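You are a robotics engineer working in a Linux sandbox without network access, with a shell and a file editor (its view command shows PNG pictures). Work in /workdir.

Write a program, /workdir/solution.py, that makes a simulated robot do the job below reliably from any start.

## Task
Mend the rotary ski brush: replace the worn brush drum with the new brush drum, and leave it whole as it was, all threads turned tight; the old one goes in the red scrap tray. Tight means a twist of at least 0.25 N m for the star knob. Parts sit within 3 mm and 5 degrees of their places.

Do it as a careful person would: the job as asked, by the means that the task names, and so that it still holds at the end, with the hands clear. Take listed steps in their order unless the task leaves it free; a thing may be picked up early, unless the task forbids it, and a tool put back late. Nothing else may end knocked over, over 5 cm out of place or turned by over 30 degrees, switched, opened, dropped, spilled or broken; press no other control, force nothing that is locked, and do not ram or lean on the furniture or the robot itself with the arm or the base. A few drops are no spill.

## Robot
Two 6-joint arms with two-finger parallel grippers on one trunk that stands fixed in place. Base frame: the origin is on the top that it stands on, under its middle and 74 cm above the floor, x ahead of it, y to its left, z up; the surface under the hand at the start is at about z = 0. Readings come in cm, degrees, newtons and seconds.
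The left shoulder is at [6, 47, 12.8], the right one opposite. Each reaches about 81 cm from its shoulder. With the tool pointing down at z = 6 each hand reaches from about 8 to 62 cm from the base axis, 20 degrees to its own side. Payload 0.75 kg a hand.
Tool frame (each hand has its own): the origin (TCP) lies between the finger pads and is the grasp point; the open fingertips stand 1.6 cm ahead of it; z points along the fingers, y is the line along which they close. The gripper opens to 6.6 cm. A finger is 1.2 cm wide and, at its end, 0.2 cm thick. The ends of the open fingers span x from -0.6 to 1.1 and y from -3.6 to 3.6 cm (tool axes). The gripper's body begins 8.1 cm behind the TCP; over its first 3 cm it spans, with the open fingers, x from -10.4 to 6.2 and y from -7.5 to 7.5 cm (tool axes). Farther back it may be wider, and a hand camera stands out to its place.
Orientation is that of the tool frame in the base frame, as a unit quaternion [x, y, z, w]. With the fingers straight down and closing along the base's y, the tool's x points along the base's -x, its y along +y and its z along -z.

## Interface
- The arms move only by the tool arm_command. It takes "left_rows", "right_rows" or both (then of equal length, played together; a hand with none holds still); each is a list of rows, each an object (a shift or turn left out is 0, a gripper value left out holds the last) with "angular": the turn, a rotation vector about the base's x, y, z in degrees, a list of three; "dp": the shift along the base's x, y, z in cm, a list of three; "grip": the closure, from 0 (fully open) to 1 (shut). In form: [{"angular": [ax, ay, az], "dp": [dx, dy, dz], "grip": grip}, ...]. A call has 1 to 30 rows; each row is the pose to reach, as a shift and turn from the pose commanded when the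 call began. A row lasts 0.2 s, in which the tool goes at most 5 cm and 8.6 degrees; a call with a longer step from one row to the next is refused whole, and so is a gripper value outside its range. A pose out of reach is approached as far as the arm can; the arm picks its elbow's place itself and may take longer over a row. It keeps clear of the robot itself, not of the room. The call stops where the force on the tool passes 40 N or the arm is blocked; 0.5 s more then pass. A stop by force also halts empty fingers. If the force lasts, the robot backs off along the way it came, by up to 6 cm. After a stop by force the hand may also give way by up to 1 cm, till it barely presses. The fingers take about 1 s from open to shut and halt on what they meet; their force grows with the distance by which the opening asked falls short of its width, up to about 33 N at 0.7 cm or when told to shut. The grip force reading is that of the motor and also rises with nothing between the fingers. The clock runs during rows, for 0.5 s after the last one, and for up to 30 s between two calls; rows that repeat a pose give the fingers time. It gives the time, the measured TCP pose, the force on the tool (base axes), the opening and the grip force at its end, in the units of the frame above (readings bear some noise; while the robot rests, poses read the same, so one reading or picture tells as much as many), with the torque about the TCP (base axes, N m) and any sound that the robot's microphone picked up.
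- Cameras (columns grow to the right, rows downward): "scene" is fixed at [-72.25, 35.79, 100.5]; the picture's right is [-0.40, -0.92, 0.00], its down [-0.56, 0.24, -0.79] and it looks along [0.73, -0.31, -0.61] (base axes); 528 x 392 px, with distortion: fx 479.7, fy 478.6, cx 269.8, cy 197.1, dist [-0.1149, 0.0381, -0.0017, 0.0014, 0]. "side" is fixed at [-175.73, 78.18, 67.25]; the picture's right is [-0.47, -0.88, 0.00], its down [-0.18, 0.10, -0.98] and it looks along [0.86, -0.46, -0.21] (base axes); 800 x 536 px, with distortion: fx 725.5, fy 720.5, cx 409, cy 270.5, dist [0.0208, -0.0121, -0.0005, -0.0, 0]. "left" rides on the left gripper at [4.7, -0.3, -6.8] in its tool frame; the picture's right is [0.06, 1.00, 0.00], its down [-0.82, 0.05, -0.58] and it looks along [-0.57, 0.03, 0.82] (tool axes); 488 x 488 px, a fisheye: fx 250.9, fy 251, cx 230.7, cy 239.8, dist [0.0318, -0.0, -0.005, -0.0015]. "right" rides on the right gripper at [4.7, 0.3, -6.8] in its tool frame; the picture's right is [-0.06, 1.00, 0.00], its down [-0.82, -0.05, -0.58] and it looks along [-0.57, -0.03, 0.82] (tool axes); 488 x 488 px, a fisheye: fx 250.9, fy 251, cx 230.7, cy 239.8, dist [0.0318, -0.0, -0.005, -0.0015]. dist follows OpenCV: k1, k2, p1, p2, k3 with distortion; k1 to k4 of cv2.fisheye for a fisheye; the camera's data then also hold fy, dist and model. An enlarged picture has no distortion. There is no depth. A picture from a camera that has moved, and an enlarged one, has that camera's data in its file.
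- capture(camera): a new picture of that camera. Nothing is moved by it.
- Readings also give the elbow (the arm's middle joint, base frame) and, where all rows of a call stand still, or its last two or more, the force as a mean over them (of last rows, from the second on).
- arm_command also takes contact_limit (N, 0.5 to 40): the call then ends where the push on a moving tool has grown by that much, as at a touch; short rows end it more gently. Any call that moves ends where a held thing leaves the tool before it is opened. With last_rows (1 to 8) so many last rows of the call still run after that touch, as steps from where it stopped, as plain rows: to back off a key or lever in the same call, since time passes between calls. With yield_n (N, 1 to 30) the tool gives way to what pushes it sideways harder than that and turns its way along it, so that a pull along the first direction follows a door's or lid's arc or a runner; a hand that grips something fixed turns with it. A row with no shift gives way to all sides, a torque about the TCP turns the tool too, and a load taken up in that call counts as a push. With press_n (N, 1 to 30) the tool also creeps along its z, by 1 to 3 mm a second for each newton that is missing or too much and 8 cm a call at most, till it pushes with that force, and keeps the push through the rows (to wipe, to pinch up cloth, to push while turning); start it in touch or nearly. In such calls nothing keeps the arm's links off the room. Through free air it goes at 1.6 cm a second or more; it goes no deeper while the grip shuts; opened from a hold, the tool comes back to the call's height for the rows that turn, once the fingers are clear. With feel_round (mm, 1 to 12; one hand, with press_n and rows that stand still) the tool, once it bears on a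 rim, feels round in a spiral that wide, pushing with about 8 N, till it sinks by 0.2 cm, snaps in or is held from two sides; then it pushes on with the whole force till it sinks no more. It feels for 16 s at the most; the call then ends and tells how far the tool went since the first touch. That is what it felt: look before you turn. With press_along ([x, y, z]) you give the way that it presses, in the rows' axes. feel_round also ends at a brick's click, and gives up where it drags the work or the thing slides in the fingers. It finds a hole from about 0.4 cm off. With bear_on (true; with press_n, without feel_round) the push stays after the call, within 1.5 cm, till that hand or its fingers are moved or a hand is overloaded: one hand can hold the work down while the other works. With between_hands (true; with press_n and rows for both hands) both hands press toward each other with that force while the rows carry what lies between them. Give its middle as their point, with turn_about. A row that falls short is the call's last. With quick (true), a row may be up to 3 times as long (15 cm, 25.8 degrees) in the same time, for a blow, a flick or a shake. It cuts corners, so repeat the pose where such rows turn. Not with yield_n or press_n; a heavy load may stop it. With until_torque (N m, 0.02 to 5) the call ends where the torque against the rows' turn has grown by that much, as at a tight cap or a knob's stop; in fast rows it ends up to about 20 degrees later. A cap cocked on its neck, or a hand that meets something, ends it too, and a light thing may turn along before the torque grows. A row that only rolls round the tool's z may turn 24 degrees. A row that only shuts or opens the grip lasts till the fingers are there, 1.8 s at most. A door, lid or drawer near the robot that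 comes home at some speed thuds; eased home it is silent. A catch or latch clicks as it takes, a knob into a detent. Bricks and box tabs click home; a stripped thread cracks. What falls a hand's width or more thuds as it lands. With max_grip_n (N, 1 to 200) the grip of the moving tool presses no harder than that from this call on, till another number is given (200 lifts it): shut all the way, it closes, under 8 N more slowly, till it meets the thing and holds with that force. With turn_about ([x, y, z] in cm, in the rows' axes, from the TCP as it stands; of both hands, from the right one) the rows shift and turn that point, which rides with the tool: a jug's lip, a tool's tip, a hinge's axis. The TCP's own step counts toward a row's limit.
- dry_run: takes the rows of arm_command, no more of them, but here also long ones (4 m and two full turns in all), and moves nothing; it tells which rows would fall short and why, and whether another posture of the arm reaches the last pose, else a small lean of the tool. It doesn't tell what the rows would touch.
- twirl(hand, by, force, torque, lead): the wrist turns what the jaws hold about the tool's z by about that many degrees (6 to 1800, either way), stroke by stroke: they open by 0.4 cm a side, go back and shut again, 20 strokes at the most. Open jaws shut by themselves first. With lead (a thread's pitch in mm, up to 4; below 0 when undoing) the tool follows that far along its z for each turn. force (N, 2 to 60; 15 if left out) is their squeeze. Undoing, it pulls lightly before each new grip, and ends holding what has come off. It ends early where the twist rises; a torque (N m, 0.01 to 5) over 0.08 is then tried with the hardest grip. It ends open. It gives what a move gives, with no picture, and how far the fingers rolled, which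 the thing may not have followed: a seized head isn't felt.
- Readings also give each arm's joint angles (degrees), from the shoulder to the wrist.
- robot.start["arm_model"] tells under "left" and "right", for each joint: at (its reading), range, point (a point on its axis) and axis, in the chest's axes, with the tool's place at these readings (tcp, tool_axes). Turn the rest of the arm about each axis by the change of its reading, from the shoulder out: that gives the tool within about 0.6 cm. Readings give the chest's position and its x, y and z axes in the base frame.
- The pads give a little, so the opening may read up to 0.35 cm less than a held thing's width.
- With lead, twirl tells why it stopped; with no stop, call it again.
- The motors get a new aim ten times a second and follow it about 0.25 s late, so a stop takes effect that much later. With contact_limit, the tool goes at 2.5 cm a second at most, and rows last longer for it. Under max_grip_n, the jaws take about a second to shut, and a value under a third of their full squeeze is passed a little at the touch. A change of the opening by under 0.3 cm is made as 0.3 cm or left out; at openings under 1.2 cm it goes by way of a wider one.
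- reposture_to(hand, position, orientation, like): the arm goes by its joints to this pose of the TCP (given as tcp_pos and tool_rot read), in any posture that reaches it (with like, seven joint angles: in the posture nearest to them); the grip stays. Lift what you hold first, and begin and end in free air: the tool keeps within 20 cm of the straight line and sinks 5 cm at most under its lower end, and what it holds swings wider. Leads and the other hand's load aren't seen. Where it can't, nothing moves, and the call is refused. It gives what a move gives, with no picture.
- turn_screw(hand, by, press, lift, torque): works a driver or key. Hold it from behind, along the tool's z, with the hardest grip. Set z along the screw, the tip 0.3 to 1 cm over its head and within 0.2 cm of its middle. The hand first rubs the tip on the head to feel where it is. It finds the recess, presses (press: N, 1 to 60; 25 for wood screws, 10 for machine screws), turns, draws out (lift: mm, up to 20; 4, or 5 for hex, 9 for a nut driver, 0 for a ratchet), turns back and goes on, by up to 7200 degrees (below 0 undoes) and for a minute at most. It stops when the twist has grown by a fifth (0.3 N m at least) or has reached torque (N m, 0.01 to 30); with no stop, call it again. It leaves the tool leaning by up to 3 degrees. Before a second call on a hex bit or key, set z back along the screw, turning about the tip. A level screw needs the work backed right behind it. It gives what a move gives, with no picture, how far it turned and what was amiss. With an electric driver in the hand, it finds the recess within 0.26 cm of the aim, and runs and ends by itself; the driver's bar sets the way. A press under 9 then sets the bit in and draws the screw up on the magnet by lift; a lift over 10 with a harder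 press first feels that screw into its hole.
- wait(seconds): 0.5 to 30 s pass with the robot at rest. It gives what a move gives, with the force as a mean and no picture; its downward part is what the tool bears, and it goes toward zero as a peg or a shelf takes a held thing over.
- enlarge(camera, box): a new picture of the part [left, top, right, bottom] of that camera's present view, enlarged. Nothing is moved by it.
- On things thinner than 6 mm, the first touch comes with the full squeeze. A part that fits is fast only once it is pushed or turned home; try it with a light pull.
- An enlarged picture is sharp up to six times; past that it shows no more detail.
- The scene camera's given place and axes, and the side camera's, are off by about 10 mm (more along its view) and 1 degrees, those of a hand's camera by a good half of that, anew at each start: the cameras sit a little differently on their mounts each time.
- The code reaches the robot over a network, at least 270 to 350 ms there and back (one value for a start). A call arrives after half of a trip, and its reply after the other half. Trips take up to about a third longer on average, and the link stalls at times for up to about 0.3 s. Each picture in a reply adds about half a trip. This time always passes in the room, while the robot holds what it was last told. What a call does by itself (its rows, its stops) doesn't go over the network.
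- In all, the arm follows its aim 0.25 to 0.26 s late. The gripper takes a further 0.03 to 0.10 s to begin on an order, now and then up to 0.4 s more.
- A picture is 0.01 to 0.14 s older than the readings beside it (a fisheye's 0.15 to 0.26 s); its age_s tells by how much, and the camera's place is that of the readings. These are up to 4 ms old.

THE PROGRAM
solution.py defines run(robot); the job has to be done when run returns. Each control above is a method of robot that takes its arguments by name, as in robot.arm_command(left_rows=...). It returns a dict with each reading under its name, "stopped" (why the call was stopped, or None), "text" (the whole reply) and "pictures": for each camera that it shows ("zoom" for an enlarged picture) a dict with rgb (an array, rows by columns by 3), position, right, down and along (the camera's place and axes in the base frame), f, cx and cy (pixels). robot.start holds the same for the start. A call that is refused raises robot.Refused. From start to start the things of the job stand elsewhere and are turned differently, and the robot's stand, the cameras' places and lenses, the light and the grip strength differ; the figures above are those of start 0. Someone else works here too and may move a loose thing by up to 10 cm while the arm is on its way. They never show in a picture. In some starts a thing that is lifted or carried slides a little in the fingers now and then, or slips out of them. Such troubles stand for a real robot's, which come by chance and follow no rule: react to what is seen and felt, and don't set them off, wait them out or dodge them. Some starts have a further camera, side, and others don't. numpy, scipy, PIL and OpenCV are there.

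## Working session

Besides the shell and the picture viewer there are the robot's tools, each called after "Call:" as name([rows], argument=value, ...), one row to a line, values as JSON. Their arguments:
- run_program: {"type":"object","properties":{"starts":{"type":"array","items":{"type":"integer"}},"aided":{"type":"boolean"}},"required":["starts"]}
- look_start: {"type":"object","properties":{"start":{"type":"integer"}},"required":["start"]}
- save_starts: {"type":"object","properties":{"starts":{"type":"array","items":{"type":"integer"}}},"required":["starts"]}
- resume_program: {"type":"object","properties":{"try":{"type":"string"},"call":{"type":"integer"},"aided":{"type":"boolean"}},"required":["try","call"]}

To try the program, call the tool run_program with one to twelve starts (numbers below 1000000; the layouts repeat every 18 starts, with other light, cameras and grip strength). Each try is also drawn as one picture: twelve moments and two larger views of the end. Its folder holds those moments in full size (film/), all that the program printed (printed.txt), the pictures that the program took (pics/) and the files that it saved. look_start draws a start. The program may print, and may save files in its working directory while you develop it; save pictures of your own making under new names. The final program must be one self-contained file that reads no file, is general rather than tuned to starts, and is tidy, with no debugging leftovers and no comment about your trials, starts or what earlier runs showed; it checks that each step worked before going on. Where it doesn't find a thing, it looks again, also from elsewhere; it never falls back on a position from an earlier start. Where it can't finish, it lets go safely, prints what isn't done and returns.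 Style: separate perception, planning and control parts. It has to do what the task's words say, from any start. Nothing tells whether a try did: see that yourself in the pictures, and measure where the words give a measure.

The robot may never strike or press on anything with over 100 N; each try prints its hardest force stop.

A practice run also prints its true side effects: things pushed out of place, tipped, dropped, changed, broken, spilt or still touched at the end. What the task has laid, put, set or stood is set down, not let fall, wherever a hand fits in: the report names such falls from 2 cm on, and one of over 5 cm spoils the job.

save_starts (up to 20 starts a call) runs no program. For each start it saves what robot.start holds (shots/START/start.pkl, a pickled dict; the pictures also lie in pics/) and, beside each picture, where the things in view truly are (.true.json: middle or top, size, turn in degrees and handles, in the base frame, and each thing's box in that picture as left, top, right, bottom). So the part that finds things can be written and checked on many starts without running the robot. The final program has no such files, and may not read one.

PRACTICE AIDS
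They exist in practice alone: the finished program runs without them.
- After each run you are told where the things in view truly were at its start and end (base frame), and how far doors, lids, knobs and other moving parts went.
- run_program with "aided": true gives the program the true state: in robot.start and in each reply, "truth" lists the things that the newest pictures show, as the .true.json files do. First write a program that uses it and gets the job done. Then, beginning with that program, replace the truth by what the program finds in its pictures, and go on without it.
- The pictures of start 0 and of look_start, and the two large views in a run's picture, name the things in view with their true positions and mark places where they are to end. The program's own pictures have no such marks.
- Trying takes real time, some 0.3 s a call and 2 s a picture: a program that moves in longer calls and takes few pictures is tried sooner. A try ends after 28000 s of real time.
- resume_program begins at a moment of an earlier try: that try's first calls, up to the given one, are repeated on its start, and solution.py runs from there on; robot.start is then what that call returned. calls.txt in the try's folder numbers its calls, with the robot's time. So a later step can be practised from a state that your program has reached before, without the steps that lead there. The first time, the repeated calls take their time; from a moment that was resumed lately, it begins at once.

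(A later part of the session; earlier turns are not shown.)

```bash
cd /workdir; wc -l src/*.py; cat src/10_geometry.py src/20_vision.py
```

```text
  180 src/10_geometry.py
  239 src/20_vision.py
  173 src/30_shapes.py
  194 src/35_finding.py
  215 src/50_arm.py
   34 src/55_calib.py
  253 src/60_planning.py
  574 src/70_job.py
 1862 total
import functools
import itertools
from dataclasses import dataclass, field, replace

import cv2
import numpy as np
from scipy.ndimage import distance_transform_edt, map_coordinates
from scipy.optimize import least_squares
from scipy.spatial.transform import Rotation


class Mishap(Exception):
    """A step did not work. It may be tried again."""


class NoRoom(Mishap):
    """The hand can't take any pose that would serve."""


# =============================================================================
# Geometry (cm and degrees; a pose is a 4 x 4 matrix)
# =============================================================================

UP = np.array([0.0, 0.0, 1.0])


def rotation(vector):
    return Rotation.from_rotvec(vector, degrees=True).as_matrix()


def turn_of(matrix):
    return Rotation.from_matrix(matrix[:3, :3]).as_rotvec(degrees=True)


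def pose(position=(0, 0, 0), axes=None):
    result = np.eye(4)
    result[:3, 3] = position
    if axes is not None:
        result[:3, :3] = axes
    return result


def upright(position, yaw=0.0):
    return pose(position, rotation(yaw * UP))


def nudge(six):
    """The pose of a shift (first three values) and a turn (last three)."""
    return pose(six[:3], rotation(six[3:]))


def gap(target, origin):
    """The shift and turn, in base axes, that lead from origin to target."""
    return np.r_[target[:3, 3] - origin[:3, 3], turn_of(target[:3, :3] @ origin[:3, :3].T)]


def moved(origin, shift=(0, 0, 0), turn=(0, 0, 0)):
    return pose(origin[:3, 3] + shift, rotation(turn) @ origin[:3, :3])


def swung(origin, pivot, angle):
    """A pose after a turn about the vertical through pivot."""
    return upright(pivot, angle) @ pose(-np.asarray(pivot)) @ origin


def at_height(transform, height):
    return moved(transform, (height - transform[2, 3]) * UP)


def plumbed(transform, height):
    """A tilted pose, set upright about the point at this height on its axis."""
    return upright(apply(transform, height * UP) - height * UP, yaw_of(transform))


def apart(first, second):
    """How far two poses are from each other, seen from above."""
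    return np.linalg.norm(first[:2, 3] - second[:2, 3])


def alike(first, second):
    """Whether two poses are within about 2 cm and 15 degrees of each other."""
    return np.abs((first - second)[:3] / (1, 1, 1, 8)).max() < 0.25


def apply(transform, points):
    return np.asarray(points, float) @ transform[:3, :3].T + transform[:3, 3]


def inverse(transform):
    return np.linalg.inv(transform)


def yaw_of(transform):
    return yaw_toward(transform[:3, 0])


def yaw_toward(direction):
    return np.degrees(np.arctan2(direction[1], direction[0]))


def tilt_of(transform):
    return np.degrees(np.arccos(np.clip(transform[2, 2], -1, 1)))


def wrap(angle, period=360.0):
    return (angle + period / 2) % period - period / 2


def heading(azimuth):
    return np.array([np.cos(np.radians(azimuth)), np.sin(np.radians(azimuth)), 0.0])


def leaning(azimuth, lean):
    """Tool axes with the wrist toward azimuth, the jaws level and the camera on top."""
    return rotation(azimuth * UP) @ rotation([0, lean + 180, 0])


def line(origin, target, step=2.5, turn_step=7.0):
    """Poses on the straight way from origin (left out) to target."""
    way = gap(target, origin)
    count = int(np.ceil(max(np.linalg.norm(way[:3]) / step, np.linalg.norm(way[3:]) / turn_step, 1)))
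    return [moved(origin, way[:3] * k / count, way[3:] * k / count) for k in range(1, count + 1)]


class Kinematics:
    """The right arm's chain, from the model that the robot gives."""

    def __init__(self, start):
        model = start["arm_model"]["right"]
        chest = np.array(start["chest position"])
        self.live = [k for k, axis in enumerate(model["axis"]) if any(axis)]
        self.zero = np.array(model["at"])[self.live]
        self.range = np.array(model["range"])[self.live]
        self.axes = np.array(model["axis"])[self.live]
        self.axes /= np.linalg.norm(self.axes, axis=1, keepdims=True)
        self.points = np.array(model["point"])[self.live] + chest
        tool_axes = Rotation.from_matrix(np.array(model["tool_axes"]).T).as_matrix()
        self.tool = pose(np.array(model["tcp"]) + chest, tool_axes)

    def chain(self, joints):
        """The tool's pose, and each joint's axis and point."""
        link = np.eye(4)
        axes, points = [], []
        turns = rotation(self.axes * (joints - self.zero)[:, None])
        for axis, point, turn in zip(self.axes, self.points, turns):
            axes.append(link[:3, :3] @ axis)
            points.append(link[:3, :3] @ point + link[:3, 3])
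            link = link @ pose(point - turn @ point, turn)
        return link @ self.tool, np.array(axes), np.array(points)

    def forward(self, joints):
        return self.chain(joints)[0]

    def jacobian(self, joints):
        tool, axes, points = self.chain(joints)
        return tool, np.vstack([np.radians(np.cross(axes, tool[:3, 3] - points)).T, axes.T])

    def solve(self, target, joints):
        """The joint angles near the given ones that reach target, or None."""
        joints = np.array(joints, float)
        for _ in range(30):
            tool, jacobian = self.jacobian(joints)
            error = gap(target, tool)
            if np.abs(error).max() < 1e-3:
                return joints
            step = np.linalg.solve(jacobian.T @ jacobian + 1e-6 * np.eye(6), jacobian.T @ error)
            joints += step * min(1.0, 25.0 / np.abs(step).max())
        return None

    def posture(self, target):
        """The joint angles that reach target with the elbow up and the wrist bent down, or None."""
        wrist = apply(target @ inverse(self.tool), self.points[4]) - self.points[0]
        joints = np.array([yaw_toward(wrist), 0, 90, 0, 90, 0])
        straight = self.forward(joints)
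        tilt = Rotation.align_vectors([target[:3, 2]], [straight[:3, 2]])[0].as_matrix()
        joints[5] = yaw_of((tilt @ straight[:3, :3]).T @ target[:3, :3]) * np.sign(self.axes[5] @ self.tool[:3, 2])
        joints = self.solve(target, joints)
        return None if joints is None else wrap(joints)


# =============================================================================
# Perception: pictures and the fitting of outlines to them
# =============================================================================

FAINT_EDGE = 0.015              # change of log colour per pixel, over the grain, at which an edge counts half


class View:
    """A picture with its lens and the pose of its camera."""

    def __init__(self, picture, camera=None):
        self.picture = picture
        self.rgb = picture["rgb"]
        axes = np.array([picture["right"], picture["down"], picture["along"]]).T
        self.stated = pose(picture["position"], Rotation.from_matrix(axes).as_matrix())
        self.camera = self.stated if camera is None else camera
        self.tone = cv2.GaussianBlur(np.log(self.rgb.astype(np.float32) + 12), (0, 0), 0.9)
        self.hidden = np.zeros(self.rgb.shape[:2], bool)

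    def pixels(self, points):
        """Where points, given in the camera's own axes, fall in the picture."""
        lens = self.picture
        x, y, z = np.moveaxis(points, -1, 0)
        if lens.get("model") == "fisheye":
            radius = np.hypot(x, y) + 1e-9
            angle = np.minimum(np.arctan2(radius, z), 1.45)
            scale = angle * np.polyval([*lens["dist"][::-1], 1], angle ** 2) / radius
            x, y = x * scale, y * scale
        else:
            x, y = x / np.maximum(z, 1e-3), y / np.maximum(z, 1e-3)
            if lens.get("model") == "radial":
                k1, k2, p1, p2, k3 = lens["dist"]
                r2 = np.minimum(x * x + y * y, 1.5)
                gain = np.polyval([k3, k2, k1, 1], r2)
                x, y = (x * gain + 2 * p1 * x * y + p2 * (r2 + 2 * x * x),
                        y * gain + 2 * p2 * x * y + p1 * (r2 + 2 * y * y))
        return np.stack([lens["f"] * x + lens["cx"], lens.get("fy", lens["f"]) * y + lens["cy"]], -1)

    def project(self, points):
        return self.pixels(apply(inverse(self.camera), points))

    def shows(self, pixels, margin=2):
        size = np.array(self.rgb.shape[1::-1])
        return ((pixels > margin) & (pixels < size - 1 - margin)).all(-1) & ~self.hidden[self.index(pixels)]

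    def hide(self, corners):
        """Marks what lies behind the convex body with these corners as not shown."""
        edges = np.concatenate([np.linspace(a, b, 6) for a, b in itertools.combinations(corners, 2)])
        mask = np.zeros(self.hidden.shape, np.uint8)
        cv2.fillConvexPoly(mask, cv2.convexHull(np.clip(self.project(edges), -1e4, 1e4).astype(np.int32)), 1)
        self.hidden |= cv2.dilate(mask, np.ones((13, 13), np.uint8)) > 0

    def scale(self, point):
        """Pixels to the centimetre at a point."""
        return self.picture["f"] / np.linalg.norm(point - self.camera[:3, 3])

    def index(self, pixels):
        column, row = np.moveaxis(np.clip(np.rint(pixels), 0, np.array(self.rgb.shape[1::-1]) - 1), -1, 0).astype(int)
        return row, column

    def within(self, mask, points):
        pixels = self.project(points)
        return self.shows(pixels) & mask[self.index(pixels)]

    def trace(self, points, ahead):
        """An outline's pixels, and there its unit directions along and outward."""
        pixels = self.project(points)
        along = self.project(ahead) - pixels
        along /= np.linalg.norm(along, axis=-1, keepdims=True) + 1e-12
        return pixels, along, np.stack([-along[..., 1], along[..., 0]], -1)

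    def edges(self, outline, reach):
        """The few strongest edges within reach pixels across each point of an outline: their offsets and merits."""
        pixels, along, outward = self.trace(outline.points, outline.ahead)
        steps = np.arange(-max(reach, 10) - 1, max(reach, 10) + 1.01, 0.5)
        across = pixels[:, None] + steps[None, :, None] * outward[:, None]
        profile = sum(sample(self.tone, across + side * along[:, None]) for side in (-2.4, -0.8, 0.8, 2.4)) / 4
        slope = profile[:, 2:] - profile[:, :-2]
        strength = np.linalg.norm(slope, axis=2)
        before, at, after = strength[:, :-2], strength[:, 1:-1], strength[:, 2:]
        offsets = steps[2:-2] + 0.25 * np.clip((before - after) / (before - 2 * at + after - 1e-9), -1, 1)
        expected = np.einsum("nsc,nc->ns", slope[:, 1:-1], outline.contrast) > 0.015
        faint = FAINT_EDGE + 2 * np.percentile(strength, 30, axis=1, keepdims=True)
        merits = (at >= after) * (at > before) * (np.abs(offsets) < reach) * at ** 3 / (at ** 3 + faint ** 3)
        merits *= np.where(expected | ~outline.contrast.any(1)[:, None], 1, 0.7) * self.shows(pixels)[:, None]
        best = np.argsort(-merits, axis=1)[:, :3 + reach // 6]
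        return np.take_along_axis(offsets, best, 1), np.take_along_axis(merits, best, 1)

    def gradient(self, blur):
        tone = cv2.GaussianBlur(self.tone, (0, 0), blur)
        return [cv2.Sobel(tone, cv2.CV_32F, k, 1 - k) * blur / 8 for k in (1, 0)]

    def matcher(self, outline, blur):
        """A function that tells how well the picture's gradients follow each of many placings of an outline."""
        dx, dy = self.gradient(blur)
        groups = []
        for contrast in np.unique(outline.contrast, axis=0):
            if contrast.any():
                gx, gy = dx @ contrast, dy @ contrast
                field = np.dstack([gx, gy]) / np.sqrt(gx * gx + gy * gy + (0.08 if is_hue(contrast) else 0.02) ** 2)[..., None]
            else:
                xx, xy, yy = (dx * dx).mean(2), (dx * dy).mean(2), (dy * dy).mean(2)
                field = np.dstack([xx - yy, 2 * xy]) / (xx + yy + 0.01 ** 2)[..., None]
            groups.append(((outline.contrast == contrast).all(1), 1 if contrast.any() else 2, field @ (1, -1j)))

        def match(points, ahead):
            pixels, _, outward = self.trace(points, ahead)
            score, shown = np.zeros(points.shape[:2]), self.shows(pixels)
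            for some, power, field in groups:
                directions = (outward[:, some] @ (1, 1j)) ** power
                if power == 2:                  # so that a mere straight edge or a grain scores nothing
                    directions -= mean_of_shown(directions, shown[:, some])[:, None]
                score[:, some] = (field[self.index(pixels[:, some])] * directions).real
            return mean_of_shown(score, shown)

        return match


def mean_of_shown(values, shown):
    return (values * shown).sum(-1) / np.maximum(shown.sum(-1), 0.45 * shown.shape[-1])


def sample(image, pixels):
    pixels = pixels.astype(np.float32)
    return cv2.remap(image, pixels[..., 0], pixels[..., 1], cv2.INTER_LINEAR, borderMode=cv2.BORDER_REPLICATE)


@dataclass
class Outline:
    """Points on edges, a point just ahead of each, and the change of log colour outward (0: any)."""
    points: np.ndarray
    ahead: np.ndarray
    contrast: np.ndarray

    def __add__(self, other):
        return Outline(*(np.concatenate([a, b]) for a, b in zip(vars(self).values(), vars(other).values())))

    def __getitem__(self, some):
        return Outline(self.points[some], self.ahead[some], self.contrast[some])

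    def at(self, transform):
        return Outline(apply(transform, self.points), apply(transform, self.ahead), self.contrast)


ANY = (0, 0, 0)
TEAL = (1, -0.5, -0.5)
ORANGE = (-1, 0.3, 0.7)
BLUE = (0.8, 0.2, -1)
RED = (-1, 0.5, 0.5)
DARK = (0.33, 0.33, 0.33)
LIGHT = (-0.33, -0.33, -0.33)


def is_hue(contrast):
    return np.any(contrast) and abs(np.sum(contrast)) < 0.1


def polyline(corners, count, contrast=ANY, closed=False):
    corners = np.array(corners, float)
    first, second = (corners, np.roll(corners, -1, 0)) if closed else (corners[:-1], corners[1:])
    share = (0.08 + 0.84 * (np.arange(count) + 0.5) / count)[:, None]
    points, ahead = ((first[:, None] + (share + lead) * (second - first)[:, None]).reshape(-1, 3) for lead in (0, 1e-3))
    return Outline(points, ahead, np.tile(np.array(contrast, float), (len(points), 1)))


def circle(radius, height, count, contrast=ANY, span=(0, 360)):
    angles = span[0] + (np.arange(count) + 0.5) / count * (span[1] - span[0])
    points, ahead = (np.array([radius * heading(a + lead) + height * UP for a in angles]) for lead in (0, 0.05))
    return Outline(points, ahead, np.tile(np.array(contrast, float), (count, 1)))


def rectangle(length, width, height, count, contrast=ANY):
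    corners = [(x * length / 2, y * width / 2, height) for x, y in ((1, -1), (1, 1), (-1, 1), (-1, -1))]
    return polyline(corners, count, contrast, closed=True)


def best_step(offsets, merits, slopes, stiffness, values, reach):
    """The change of some values that lays most points on an edge, when the points move by slopes.
    An outline has several edges near it, so this is tried from many starts."""
    doubt = np.linalg.inv(slopes.T @ slopes / len(slopes) / (0.25 * reach) ** 2 + stiffness)
    steps = np.random.default_rng(0).multivariate_normal(0 * values, doubt, 12 * reach)
    steps[0] = 0
    for scale in np.geomspace(max(reach / 4, 1), 0.8, 7):
        support = merits / (1 + ((offsets - (steps @ slopes.T)[..., None]) / scale) ** 2) ** 2
        nearest = support.argmax(2)[..., None]
        weight, aim = (np.take_along_axis(a, nearest, 2) for a in (support, offsets[None]))
        steps = np.linalg.solve(slopes.T @ (weight * slopes) + stiffness,
                                slopes.T @ (weight * aim) - (stiffness @ values)[:, None])[..., 0]
    return steps[np.argmax(weight.sum((1, 2)) - 0.5 * ((values + steps) ** 2 @ stiffness).sum(1))]


def fit_pose(view, outline, guess, spread, reaches, pivot=(0, 0, 0)):
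    """The pose at which an outline lies on edges, and the share of it that does.
    It is sought about as far from guess as spread: three shifts, then the turns about pivot
    round the picture's width, round the level line across that, and round the vertical."""
    centre = guess @ pose(pivot)
    axes = rotation(yaw_of(view.camera) * UP)
    stiffness = np.diag(1 / np.array(spread, float) ** 2)

    def placed(values):
        return moved(centre, values[:3], axes @ values[3:]) @ pose(-np.array(pivot))

    values = np.zeros(6)
    for reach in reaches:
        laid = outline.at(placed(values))
        pixels, _, outward = view.trace(laid.points, laid.ahead)
        shifts = [view.project(apply(placed(values + 1e-3 * unit), outline.points)) - pixels for unit in np.eye(6)]
        slopes = (np.array(shifts) * outward).sum(2).T / 1e-3
        values = values + best_step(*view.edges(laid, reach), slopes, stiffness, values, reach)
    laid = outline.at(placed(values))
    offsets, merits = view.edges(laid, 3)
    hits = (merits * (np.abs(offsets) < 1.3)).max(1)
    return placed(values), float(mean_of_shown(hits, view.shows(view.project(laid.points))))


def pose_scores(view, outline, guess, shifts, yaws, blur, count):
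    """How well an outline matches at all the given yaws (rows) and shifts (columns) about guess."""
    outline = outline[::max(1, len(outline.points) // count)]
    match, scores = view.matcher(outline, blur), []
    for yaw in yaws:
        turned = outline.at(moved(guess, turn=yaw * UP))
        for some in np.array_split(shifts[:, None], 1 + len(shifts) // 1000):
            scores.append(match(turned.points + some, turned.ahead + some))
    return np.concatenate(scores).reshape(len(yaws), -1)


def search_pose(view, outline, guess, shifts, yaws=(0,), blur=2.0, count=70):
    """The best of those poses, and its score."""
    scores = pose_scores(view, outline, guess, shifts, yaws, blur, count)
    yaw, shift = np.unravel_index(scores.argmax(), scores.shape)
    return moved(guess, shifts[shift], yaws[yaw] * UP), float(scores.max())


def grid(*axes):
    """All the combinations of offsets; each axis is given as (extent, step)."""
    spans = [np.arange(-round(extent / step), round(extent / step) + 1) * step for extent, step in axes]
    return np.array(list(itertools.product(*spans)))
```

```bash
cd /workdir; cat src/30_shapes.py src/35_finding.py
```

```text
# =============================================================================
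# Perception: the shapes of the fingers and of the parts
# =============================================================================

FINGER_EDGES = (                                     # in tool axes, y counted from the fingertip
    ((0.739, 0.007, 1.6), (-0.255, -0.013, 1.6), 6),
    ((-0.255, -0.013, 1.6), (-2.076, 0.509, -3.42), 16),
    ((0.742, 0.173, 1.6), (1.604, 2.069, -2.62), 14),
    ((0.739, 0.007, 1.6), (1.861, 0.604, -4.02), 10),
    ((0.037, 0.201, -0.32), (-1.224, 0.553, -3.92), 6),
    ((0.142, 0.209, -0.32), (1.081, 0.616, -4.62), 6),
)
FINGER_CORNERS = ((0.74, 0, 1.6), (-0.26, 0, 1.6), (-3, 0.7, -6), (-3, 4, -6), (1.9, 2.1, -2.6), (2.6, 3.5, -5.5))


def finger_outline(opening):
    edges = [polyline([a, b], count) for a, b, count in FINGER_EDGES]
    finger = sum(edges[1:], edges[0]).at(pose([0, opening / 2, 0]))
    return finger + finger.at(np.diag([1, -1, 1, 1]))


def star_outline(height):
    lobe = ((0, 2.065), (9.2, 1.94), (18.25, 1.655), (30, 1.48), (41.75, 1.655), (50.8, 1.94))
    corners = [radius * heading(60 * k + angle) + height * UP for k in range(6) for angle, radius in lobe]
    return polyline(corners, 2, closed=True)


def guard_outline(height):
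    return (circle(3.9, height, 50, ORANGE, (-5, 185))
            + polyline([(-3.86, -0.675, height), (-2.2, -0.995, height)], 6, ORANGE)
            + polyline([(2.2, -0.995, height), (3.86, -0.675, height)], 6, ORANGE))


def hexagon(radius, height, contrast):
    return polyline([radius * heading(60 * k) + height * UP for k in range(6)], 4, contrast, closed=True)


def drum_outline(core, bristles):
    return circle(1.87, 7, 40, core) + circle(2.69, 6.6, 40, bristles) + hexagon(0.62, 7, DARK)


def flanks(first, last, half_width, height, count, contrast):
    """The two sides of a round body that lies along x."""
    side = polyline([(first, -half_width, height), (last, -half_width, height)], count, contrast)
    return side + side.at(upright((first + last, 0, 0), 180))


def arch(x, radius, bulge, contrast, density=1):
    """Its end: a half circle that bulges up (1) or down (-1)."""
    spokes = [heading(angle) * radius for angle in np.linspace(-75, 75, 1 + int(5 * radius))]
    return polyline([(x, np.sign(x) * aside, bulge * up) for up, aside, _ in spokes], density, contrast)


@dataclass(frozen=True, eq=False)
class Thing:
    """What is known of a thing beforehand. Its origin is the middle of its foot."""
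    name: str
    outline: Outline        # its edges as seen from above
    face: float             # the height of most of those
    period: float           # the turn after which it looks the same; 0 for a round thing
    size: tuple             # half length, half width, rounding, height

    @property
    def radius(self):
        return np.hypot(*self.size[:2]) + self.size[2]

    @property
    def fallen(self):
        return self is not forms_of(self)[0]


@dataclass(frozen=True, eq=False)
class Part(Thing):
    """A thing that sits on the stand's shaft. Once fallen, its origin is under its middle and x is toward its top."""
    seat: float             # the height of its foot there
    width: float            # what the jaws read when they hold it
    grasp: float            # how far over its foot the TCP then is
    pinch: tuple            # for a hold by the fingertips: how far from its foot, how deep, the least and most lean
    setback: float = 0      # how far back from its axis the TCP is in the usual grasp
    bore: float = 0         # how far over its foot its bore begins
    key: float = 0          # the turn from one way that it fits to the next; 0 if any will do
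    flats: float = 0        # the turn from one way to grip it to the next; 0 if any will do
    lie: np.ndarray = field(default_factory=pose)       # where its foot and axis are, if it has fallen

    @property
    def hull(self):
        """The middle of its foot and of its top, and points round its foot and round its face."""
        whole = forms_of(self)[0]
        rim = np.array([whole.radius * heading(azimuth) for azimuth in range(0, 360, 30)])
        return apply(self.lie, np.r_[[0 * UP, whole.size[3] * UP], rim, rim + whole.face * UP])


ARM_FOOT = np.array([6.0, -47.0, 0.0])
ROBOT_BLOCKS = [(upright((0, 0, 0)), (0, 0, 5.5, 60)),              # the trunk
                (upright(ARM_FOOT), (0, 0, 10, 3)), (upright(ARM_FOOT), (0, 0, 6, 20))]
SHAFT_TIP = 13.2
SHAFT_SIZE = (0, 0, 0.8, SHAFT_TIP)
THREAD = 0.72                   # how far the knob is from its seat when it leaves the thread
TRAY_FLOOR = 0.4
TRAY_WALLS = [(upright(reach * heading(turn), turn), (0.2, 13 - reach, 0, 3))
              for turn, reach in ((0, 6.8), (90, 5.8), (180, 6.8), (270, 5.8))]
PLATE_TOP = 1.8
PLATE = rectangle(14, 11, 1.26, 20, TEAL)

STAND = Thing("stand", PLATE, 1.26, 180, (7, 5.5, 0, PLATE_TOP))
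WHOLE_BRUSH = Thing("brush", PLATE + guard_outline(11.28), 1.26, 360, STAND.size)
TRAY = Thing("scrap tray", rectangle(14, 12, 3, 16, RED), 3, 180, (7, 6, 0, 3))
KNOB = Part("star knob", star_outline(2.22) + circle(0.49, 2.3, 16), 2.22, 60, (0, 0, 2.1, 2.3),
            seat=12.4, width=3.55, grasp=1.7, pinch=(1.55, 0.65, -170, 180), flats=60)
GUARD = Part("dust guard", guard_outline(8.08) + circle(0.445, 9.2, 16), 8.08, 360, (0, 0, 3.9, 9.2),
             seat=3.2, width=2.18, grasp=9.6, pinch=(8.6, 0.5, -80, 70), setback=0.85, bore=7.8, key=360)
DISC = Part("clamp disc", circle(2.17, 1.17, 60) + circle(0.51, 1.2, 20), 1.2, 0, (0, 0, 2.2, 1.2),
            seat=9.8, width=4.28, grasp=1.55, pinch=(0.75, 0.3, -70, 70), setback=0.6)
WORN_DRUM = Part("worn drum", drum_outline(ANY, ANY), 7, 60, (0, 0, 2.7, 7),
                 seat=2.8, width=5.2, grasp=5.5, pinch=(4.6, 1.4, -130, 130))
NEW_DRUM = replace(WORN_DRUM, name="new drum", outline=drum_outline(BLUE, LIGHT), key=60)
PARTS = (KNOB, GUARD, DISC, WORN_DRUM, NEW_DRUM)


def along_x(part, roll):
    """The pose of a part whose middle is the origin and whose axis is x."""
    return pose((-part.size[3] / 2, 0, 0), rotation([0, 90, 0]) @ rotation(roll * UP))


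def fallen(part, outline, tilt, height, roll=0, period=360):
    """A part tilted this far with its middle at this height. The outline is given with its axis along x."""
    axis = pose(height * UP, rotation([0, tilt - 90, 0]))
    outline, lie = outline.at(axis), axis @ along_x(part, roll)
    length, _, top = replace(part, lie=lie).hull.max(0)
    return replace(part, outline=outline, face=outline.points[:, 2].mean(), period=period,
                   size=(length, part.radius, 0, min(top, 2 * height + 2.5)), lie=lie)


def fallen_guards():
    """On its back, and on its face."""
    both = (flanks(-4.6, 3.48, 3.87, 0.5, 14, ORANGE)
            + flanks(3.8, 4.6, 1.19, 0, 3, ORANGE) + arch(4.6, 1.19, 1, ORANGE))
    trough = (arch(-4.6, 3.65, -1, ORANGE) + polyline([(3.48, -3.84, 0.68), (3.48, -1.5, 1.13)], 6, ORANGE)
              + polyline([(3.48, 1.5, 1.13), (3.48, 3.84, 0.68)], 6, ORANGE))
    dome = arch(-4.6, 3.9, 1, ORANGE) + arch(3.48, 3.9, 1, ORANGE)
    return [fallen(GUARD, both + trough, 90, 3.9, roll=-90), fallen(GUARD, both + dome, 84, 1.17, roll=90)]


def fallen_drums(drum, contrast):
    """On its side, and propped up on something."""
    outline = flanks(-3, 3, 2.68, 0.2, 20, contrast)
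    for side in (1, -1):
        outline += arch(3.1 * side, 2.68, 1, contrast) + arch(1.2 * side, 2.68, 1, ANY)        # an end, a groove
    return [fallen(drum, outline, 90, 2.7, period=180), fallen(drum, outline, 65, 3.8)]


def fallen_knobs():
    """On two lobes, on two lobes and its brass stem, and upside down."""
    turned = along_x(KNOB, 90)
    stars = (star_outline(2.22) + star_outline(0.98)).at(turned)
    side = (stars[stars.points[:, 2] > 0][::3] + flanks(-0.1, 1.0, 2.05, 0, 6, ANY)
            + flanks(-1.1, -0.5, 1.1, 0.1, 4, ANY) + arch(-1.15, 1.1, 1, ANY, density=4))
    underside = (circle(1.1, 0, 30, ORANGE) + star_outline(0.98)).at(turned @ np.diag([1, -1, 1, 1]))
    return [fallen(KNOB, side, 90, 1.8, roll=90), fallen(KNOB, KNOB.outline.at(turned), 50, 1.55, roll=90),
            fallen(KNOB, underside, 180, 1.15, roll=90, period=60)]


def forms_of(thing):
    """All the ways in which a thing may be found: upright first, then on its side."""
    return [form for form in FORMS if form.name == thing.name] or [thing]


FORMS = list(PARTS)
FORMS += [*fallen_guards(), *fallen_drums(WORN_DRUM, ANY), *fallen_drums(NEW_DRUM, LIGHT), *fallen_knobs(),
          fallen(DISC, DISC.outline.at(along_x(DISC, 0)), 27, 1.5)]
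LOOKALIKES = {WORN_DRUM: NEW_DRUM, KNOB: forms_of(KNOB)[-1]}        # each is told by not having the other's hue


# =============================================================================
# Perception: finding things, and the bare top between them
# =============================================================================

MAP_CORNER = np.array([-15.0, -90.0])
MAP_SIZE = (95, 120)            # cells of 1 cm
CLUTTER_HEIGHT = 28.0           # what is neither bare top nor a known thing is taken to be this tall
OVER_ALL = CLUTTER_HEIGHT + 2
REACH = 62.0                    # how far from the arm's foot a thing is sought
SURE = 0.58                     # a thing is seen when this share of its outline lies on edges


def bare_pixels(view):
    """The pixels that show the bare top: the largest region without edges."""
    tone = cv2.GaussianBlur(view.tone, (0, 0), 1.0)
    slope = np.hypot(*(cv2.Sobel(tone, cv2.CV_32F, k, 1 - k) / 8 for k in (0, 1))).max(2)
    light = view.rgb.max(2)
    smooth = (slope < max(0.02, 4.5 * np.percentile(slope[light > 25], 25))) & ~view.hidden & (light > 12)
    smooth = cv2.morphologyEx(smooth.astype(np.uint8), cv2.MORPH_OPEN, np.ones((5, 5), np.uint8))
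    _, labels, stats, _ = cv2.connectedComponentsWithStats(smooth, connectivity=4)
    return labels == 1 + stats[1:, cv2.CC_STAT_AREA].argmax()


def likely_pixels(view, thing):
    """The pixels where the middle of the thing may be: off the bare top, and by its hue if it has one."""
    bare, contrast = bare_pixels(view), thing.outline.contrast[0]
    if not is_hue(contrast):
        return ~bare
    hue = view.tone @ np.float32(contrast)
    return ~bare & (distance_transform_edt(hue > np.median(hue[bare]) - 0.3) < 4 * max(thing.size[:3]))


def block_distance(points, place, size):
    """How far points are from an upright block with rounded corners."""
    local = apply(inverse(place), points)
    beyond = np.abs(local[..., :2]) - size[:2]
    aside = np.linalg.norm(np.maximum(beyond, 0), axis=-1) + np.minimum(beyond.max(-1), 0) - size[2]
    return column_distance(aside, local[..., 2] - size[3])


def column_distance(aside, above):
    return np.hypot(np.maximum(aside, 0), np.maximum(above, 0)) + np.minimum(np.maximum(aside, above), 0)


def signed_distance(mask):
    return distance_transform_edt(~mask) - distance_transform_edt(mask)


def look_up(field, points):
    return map_coordinates(field, np.moveaxis(points[..., :2] - MAP_CORNER, -1, 0), order=1, mode="nearest")


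class Table:
    """Where the known things are, and a map of what else takes up room."""

    def __init__(self):
        self.places = {}                                    # of what stands on the top
        self.stack = [WORN_DRUM, DISC, GUARD, KNOB]         # what sits on the shaft, from below
        self.cells = np.dstack([np.moveaxis(np.indices(MAP_SIZE), 0, -1) + MAP_CORNER, np.zeros(MAP_SIZE)])
        self.bare = np.zeros(MAP_SIZE, bool)
        self.free = self.bare                               # bare, or taken up by nothing but known things
        self.clutter = np.full(MAP_SIZE, 99.0)

    def seat(self, part):
        return at_height(self.places[STAND], part.seat)

    def form_of(self, part):
        """The form in which a part is on the top, or None if it is not known to be there."""
        return next((form for form in forms_of(part) if form in self.places), None)

    def forget(self, part):
        self.places.pop(self.form_of(part), None)
        if part in self.stack:
            self.stack.remove(part)

    def blocks(self, ignore=()):
        blocks = ROBOT_BLOCKS + [(place, thing.size) for thing, place in self.places.items() if thing not in (*ignore, TRAY)]
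        if TRAY in self.places:
            blocks += [(self.places[TRAY] @ place, size) for place, size in TRAY_WALLS]
        if STAND in self.places and STAND not in ignore:
            blocks += [(self.places[STAND], SHAFT_SIZE)] + [(self.seat(part), part.size) for part in self.stack]
        return blocks

    def distance(self, points, ignore=()):
        """How far points are from all that stands on the top."""
        clutter = column_distance(look_up(self.clutter, points), points[..., 2] - CLUTTER_HEIGHT)
        return np.min([clutter] + [block_distance(points, *block) for block in self.blocks(ignore)], 0)

    def grounded(self, points):
        """Points set down on what is under them: the stand's plate, the tray's floor or the top."""
        points = np.array(points) * (1, 1, 0)
        for thing, height in ((STAND, PLATE_TOP), (TRAY, TRAY_FLOOR)):
            if thing in self.places:
                points[..., 2] += height * (block_distance(points, self.places[thing], (*thing.size[:3], 9)) < 0)
        return points

    def map_bare(self, views):
        self.free = self.bare = np.any([view.within(bare_pixels(view), self.cells) for view in views], 0)
        self.clutter = np.full(MAP_SIZE, 99.0)

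    def map_clutter(self):
        known = np.any([block_distance(self.cells + 0.5 * UP, *block) < 3.5 for block in self.blocks()], 0)
        self.free = self.bare | known | (self.grounded(self.cells)[..., 2] > 0)
        cores = signed_distance(~self.free) < -3.5
        self.clutter = signed_distance(cores) - 3.0

    def spots(self, view, thing, step):
        """Points on the top, this far apart, where the map and the picture allow that the thing stands."""
        points = grid((47, step), (60, step), (0, 1)) + np.r_[MAP_CORNER + np.array(MAP_SIZE) / 2, 0]
        points = points[look_up(signed_distance(self.free), points) < 1.5 + max(thing.size[:3])]
        points = points[(look_up(self.clutter, points) > 0.5) & (np.linalg.norm(points - ARM_FOOT, axis=1) < REACH)]
        for other, place in self.places.items():
            if other not in forms_of(thing) and isinstance(other, Part):
                points = points[np.linalg.norm(points[:, :2] - place[:2, 3], axis=1) > 2.5]
        if isinstance(thing, Part):
            points = self.grounded(points)
        rays = np.linspace(points + thing.face * UP, view.camera[:3, 3], 12)
        hidden = (look_up(self.clutter, rays) < -3) & (rays[..., 2] < CLUTTER_HEIGHT)
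        hidden |= np.any([block_distance(rays, *block) < 1.5 for block in ROBOT_BLOCKS], 0)
        return points[view.within(likely_pixels(view, thing), rays[0]) & ~hidden.any(0)]


def rough_places(thing, view, table):
    """The few places at which one wide picture suggests the thing."""
    step = np.clip(max(thing.size[:3]) / 4.5, 0.5, 1.0)
    spots, yaws = table.spots(view, thing, step), np.arange(0, thing.period or 10, 10)
    if len(spots):
        scores = pose_scores(view, thing.outline, np.eye(4), spots, yaws, blur=3 * step, count=28)
        for _ in range(4):
            yaw, spot = np.unravel_index(scores.argmax(), scores.shape)
            if scores[yaw, spot] > 0.2:
                yield upright(spots[spot], yaws[yaw])
            scores[:, np.linalg.norm(spots - spots[spot], axis=1) < 3] = 0


def likely_places(forms, views, table):
    """The places at which a thing may be in one of these forms, first those on which wide pictures agree best."""
    near = grid((1.8, 0.3), (1.8, 0.3), (0, 1))
    found = []
    for form, guess in [(form, guess) for form in forms for view in views for guess in rough_places(form, view, table)]:
        checks = [(*search_pose(view, form.outline, guess, near, (-5, 0, 5), blur=1.2), view) for view in views]
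        found.append((sum(max(score, 0) ** 3 for _, score, _ in checks), form, *max(checks, key=lambda check: check[1])))
    places = []
    for _, form, guess, score, view in sorted(found, key=lambda entry: -entry[0]):
        if score > 0.3 and all(apart(guess, place) > 3 for place in places):
            place, _ = fit_pose(view, form.outline, guess, (1, 1, 0.01, 0.01, 0.01, 10), (4, 3))
            places.append(upright(place[:3, 3], yaw_of(place)))
    return places


def has_its_hue(view, thing, place):
    """Whether the picture shows the thing's hue just inside its outline."""
    hue = thing.outline.contrast[0]
    if not is_hue(hue):
        other = LOOKALIKES.get(thing)
        return other is None or not has_its_hue(view, other, moved(place, (thing.face - other.face) * UP))
    outline = thing.outline[(thing.outline.contrast == hue).all(1)].at(place)
    pixels, _, outward = view.trace(outline.points, outline.ahead)
    inside = sample(view.tone, (pixels - 4 * outward)[None])[0]
    return mean_of_shown(inside @ hue < -0.3, view.shows(pixels)) > 0.4


def fit_thing(view, thing, guess, reach, rise=0.0, turn=30.0, tilt=(0, 0)):
    """The pose that best fits a thing to a close picture, and how sure that is. It is sought within reach of guess
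    sideways, within rise up and down, and turned and tilted (forward, sideways) by about so many degrees."""
    face = thing.face * UP
    step = max(reach / 14, 0.05)
    turn, tilt = min(turn, thing.period / 2), (8, 8) if thing.fallen else tilt
    yaws = grid((turn, 6))[:, 0]
    if thing is WHOLE_BRUSH:                    # its plate looks the same either way round
        yaws = np.r_[yaws, yaws + 180]
    shifts = grid((reach, step), (reach, step), (rise, 0.4))
    blur = max(1.5, 0.5 * step * view.scale(apply(guess, face)))
    rough, _ = search_pose(view, thing.outline, guess, shifts, yaws, blur, count=45)
    spread = np.array([1, 1, max(rise, 0.15), *tilt, min(turn, 30)]) + 0.005
    found, share = fit_pose(view, thing.outline, rough, spread, (24, 18, 12, 8, 4)[0 if tilt[1] else 2:], face)
    to_camera = view.camera[:3, 3] - apply(found, face)
    from_above = to_camera @ found[:3, 2] > 0.4 * np.linalg.norm(to_camera)
    at_its_height = abs(found[2, 3] - guess[2, 3]) < rise + 0.03 * max(13, np.linalg.norm(to_camera))
    plausible = from_above and at_its_height and tilt_of(found) < 20 and has_its_hue(view, thing, found)
    return found if any(tilt) else plumbed(found, thing.face), share * plausible


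def identify(view, forms, guess, **leeway):
    """Which of these forms a close picture shows near guess, and its pose, or None twice. A fall takes more proof."""
    fits = [(form, *fit_thing(view, form, guess, **leeway)) for form in forms]
    fits = [(share - 0.25 * form.fallen, form, place) for form, place, share in fits if share > SURE + 0.06 * form.fallen]
    return max(fits, key=lambda fit: fit[0], default=(0, None, None))[1:]


def sight(view, thing, guess, **leeway):
    return identify(view, [thing], guess, **leeway)[1]
```

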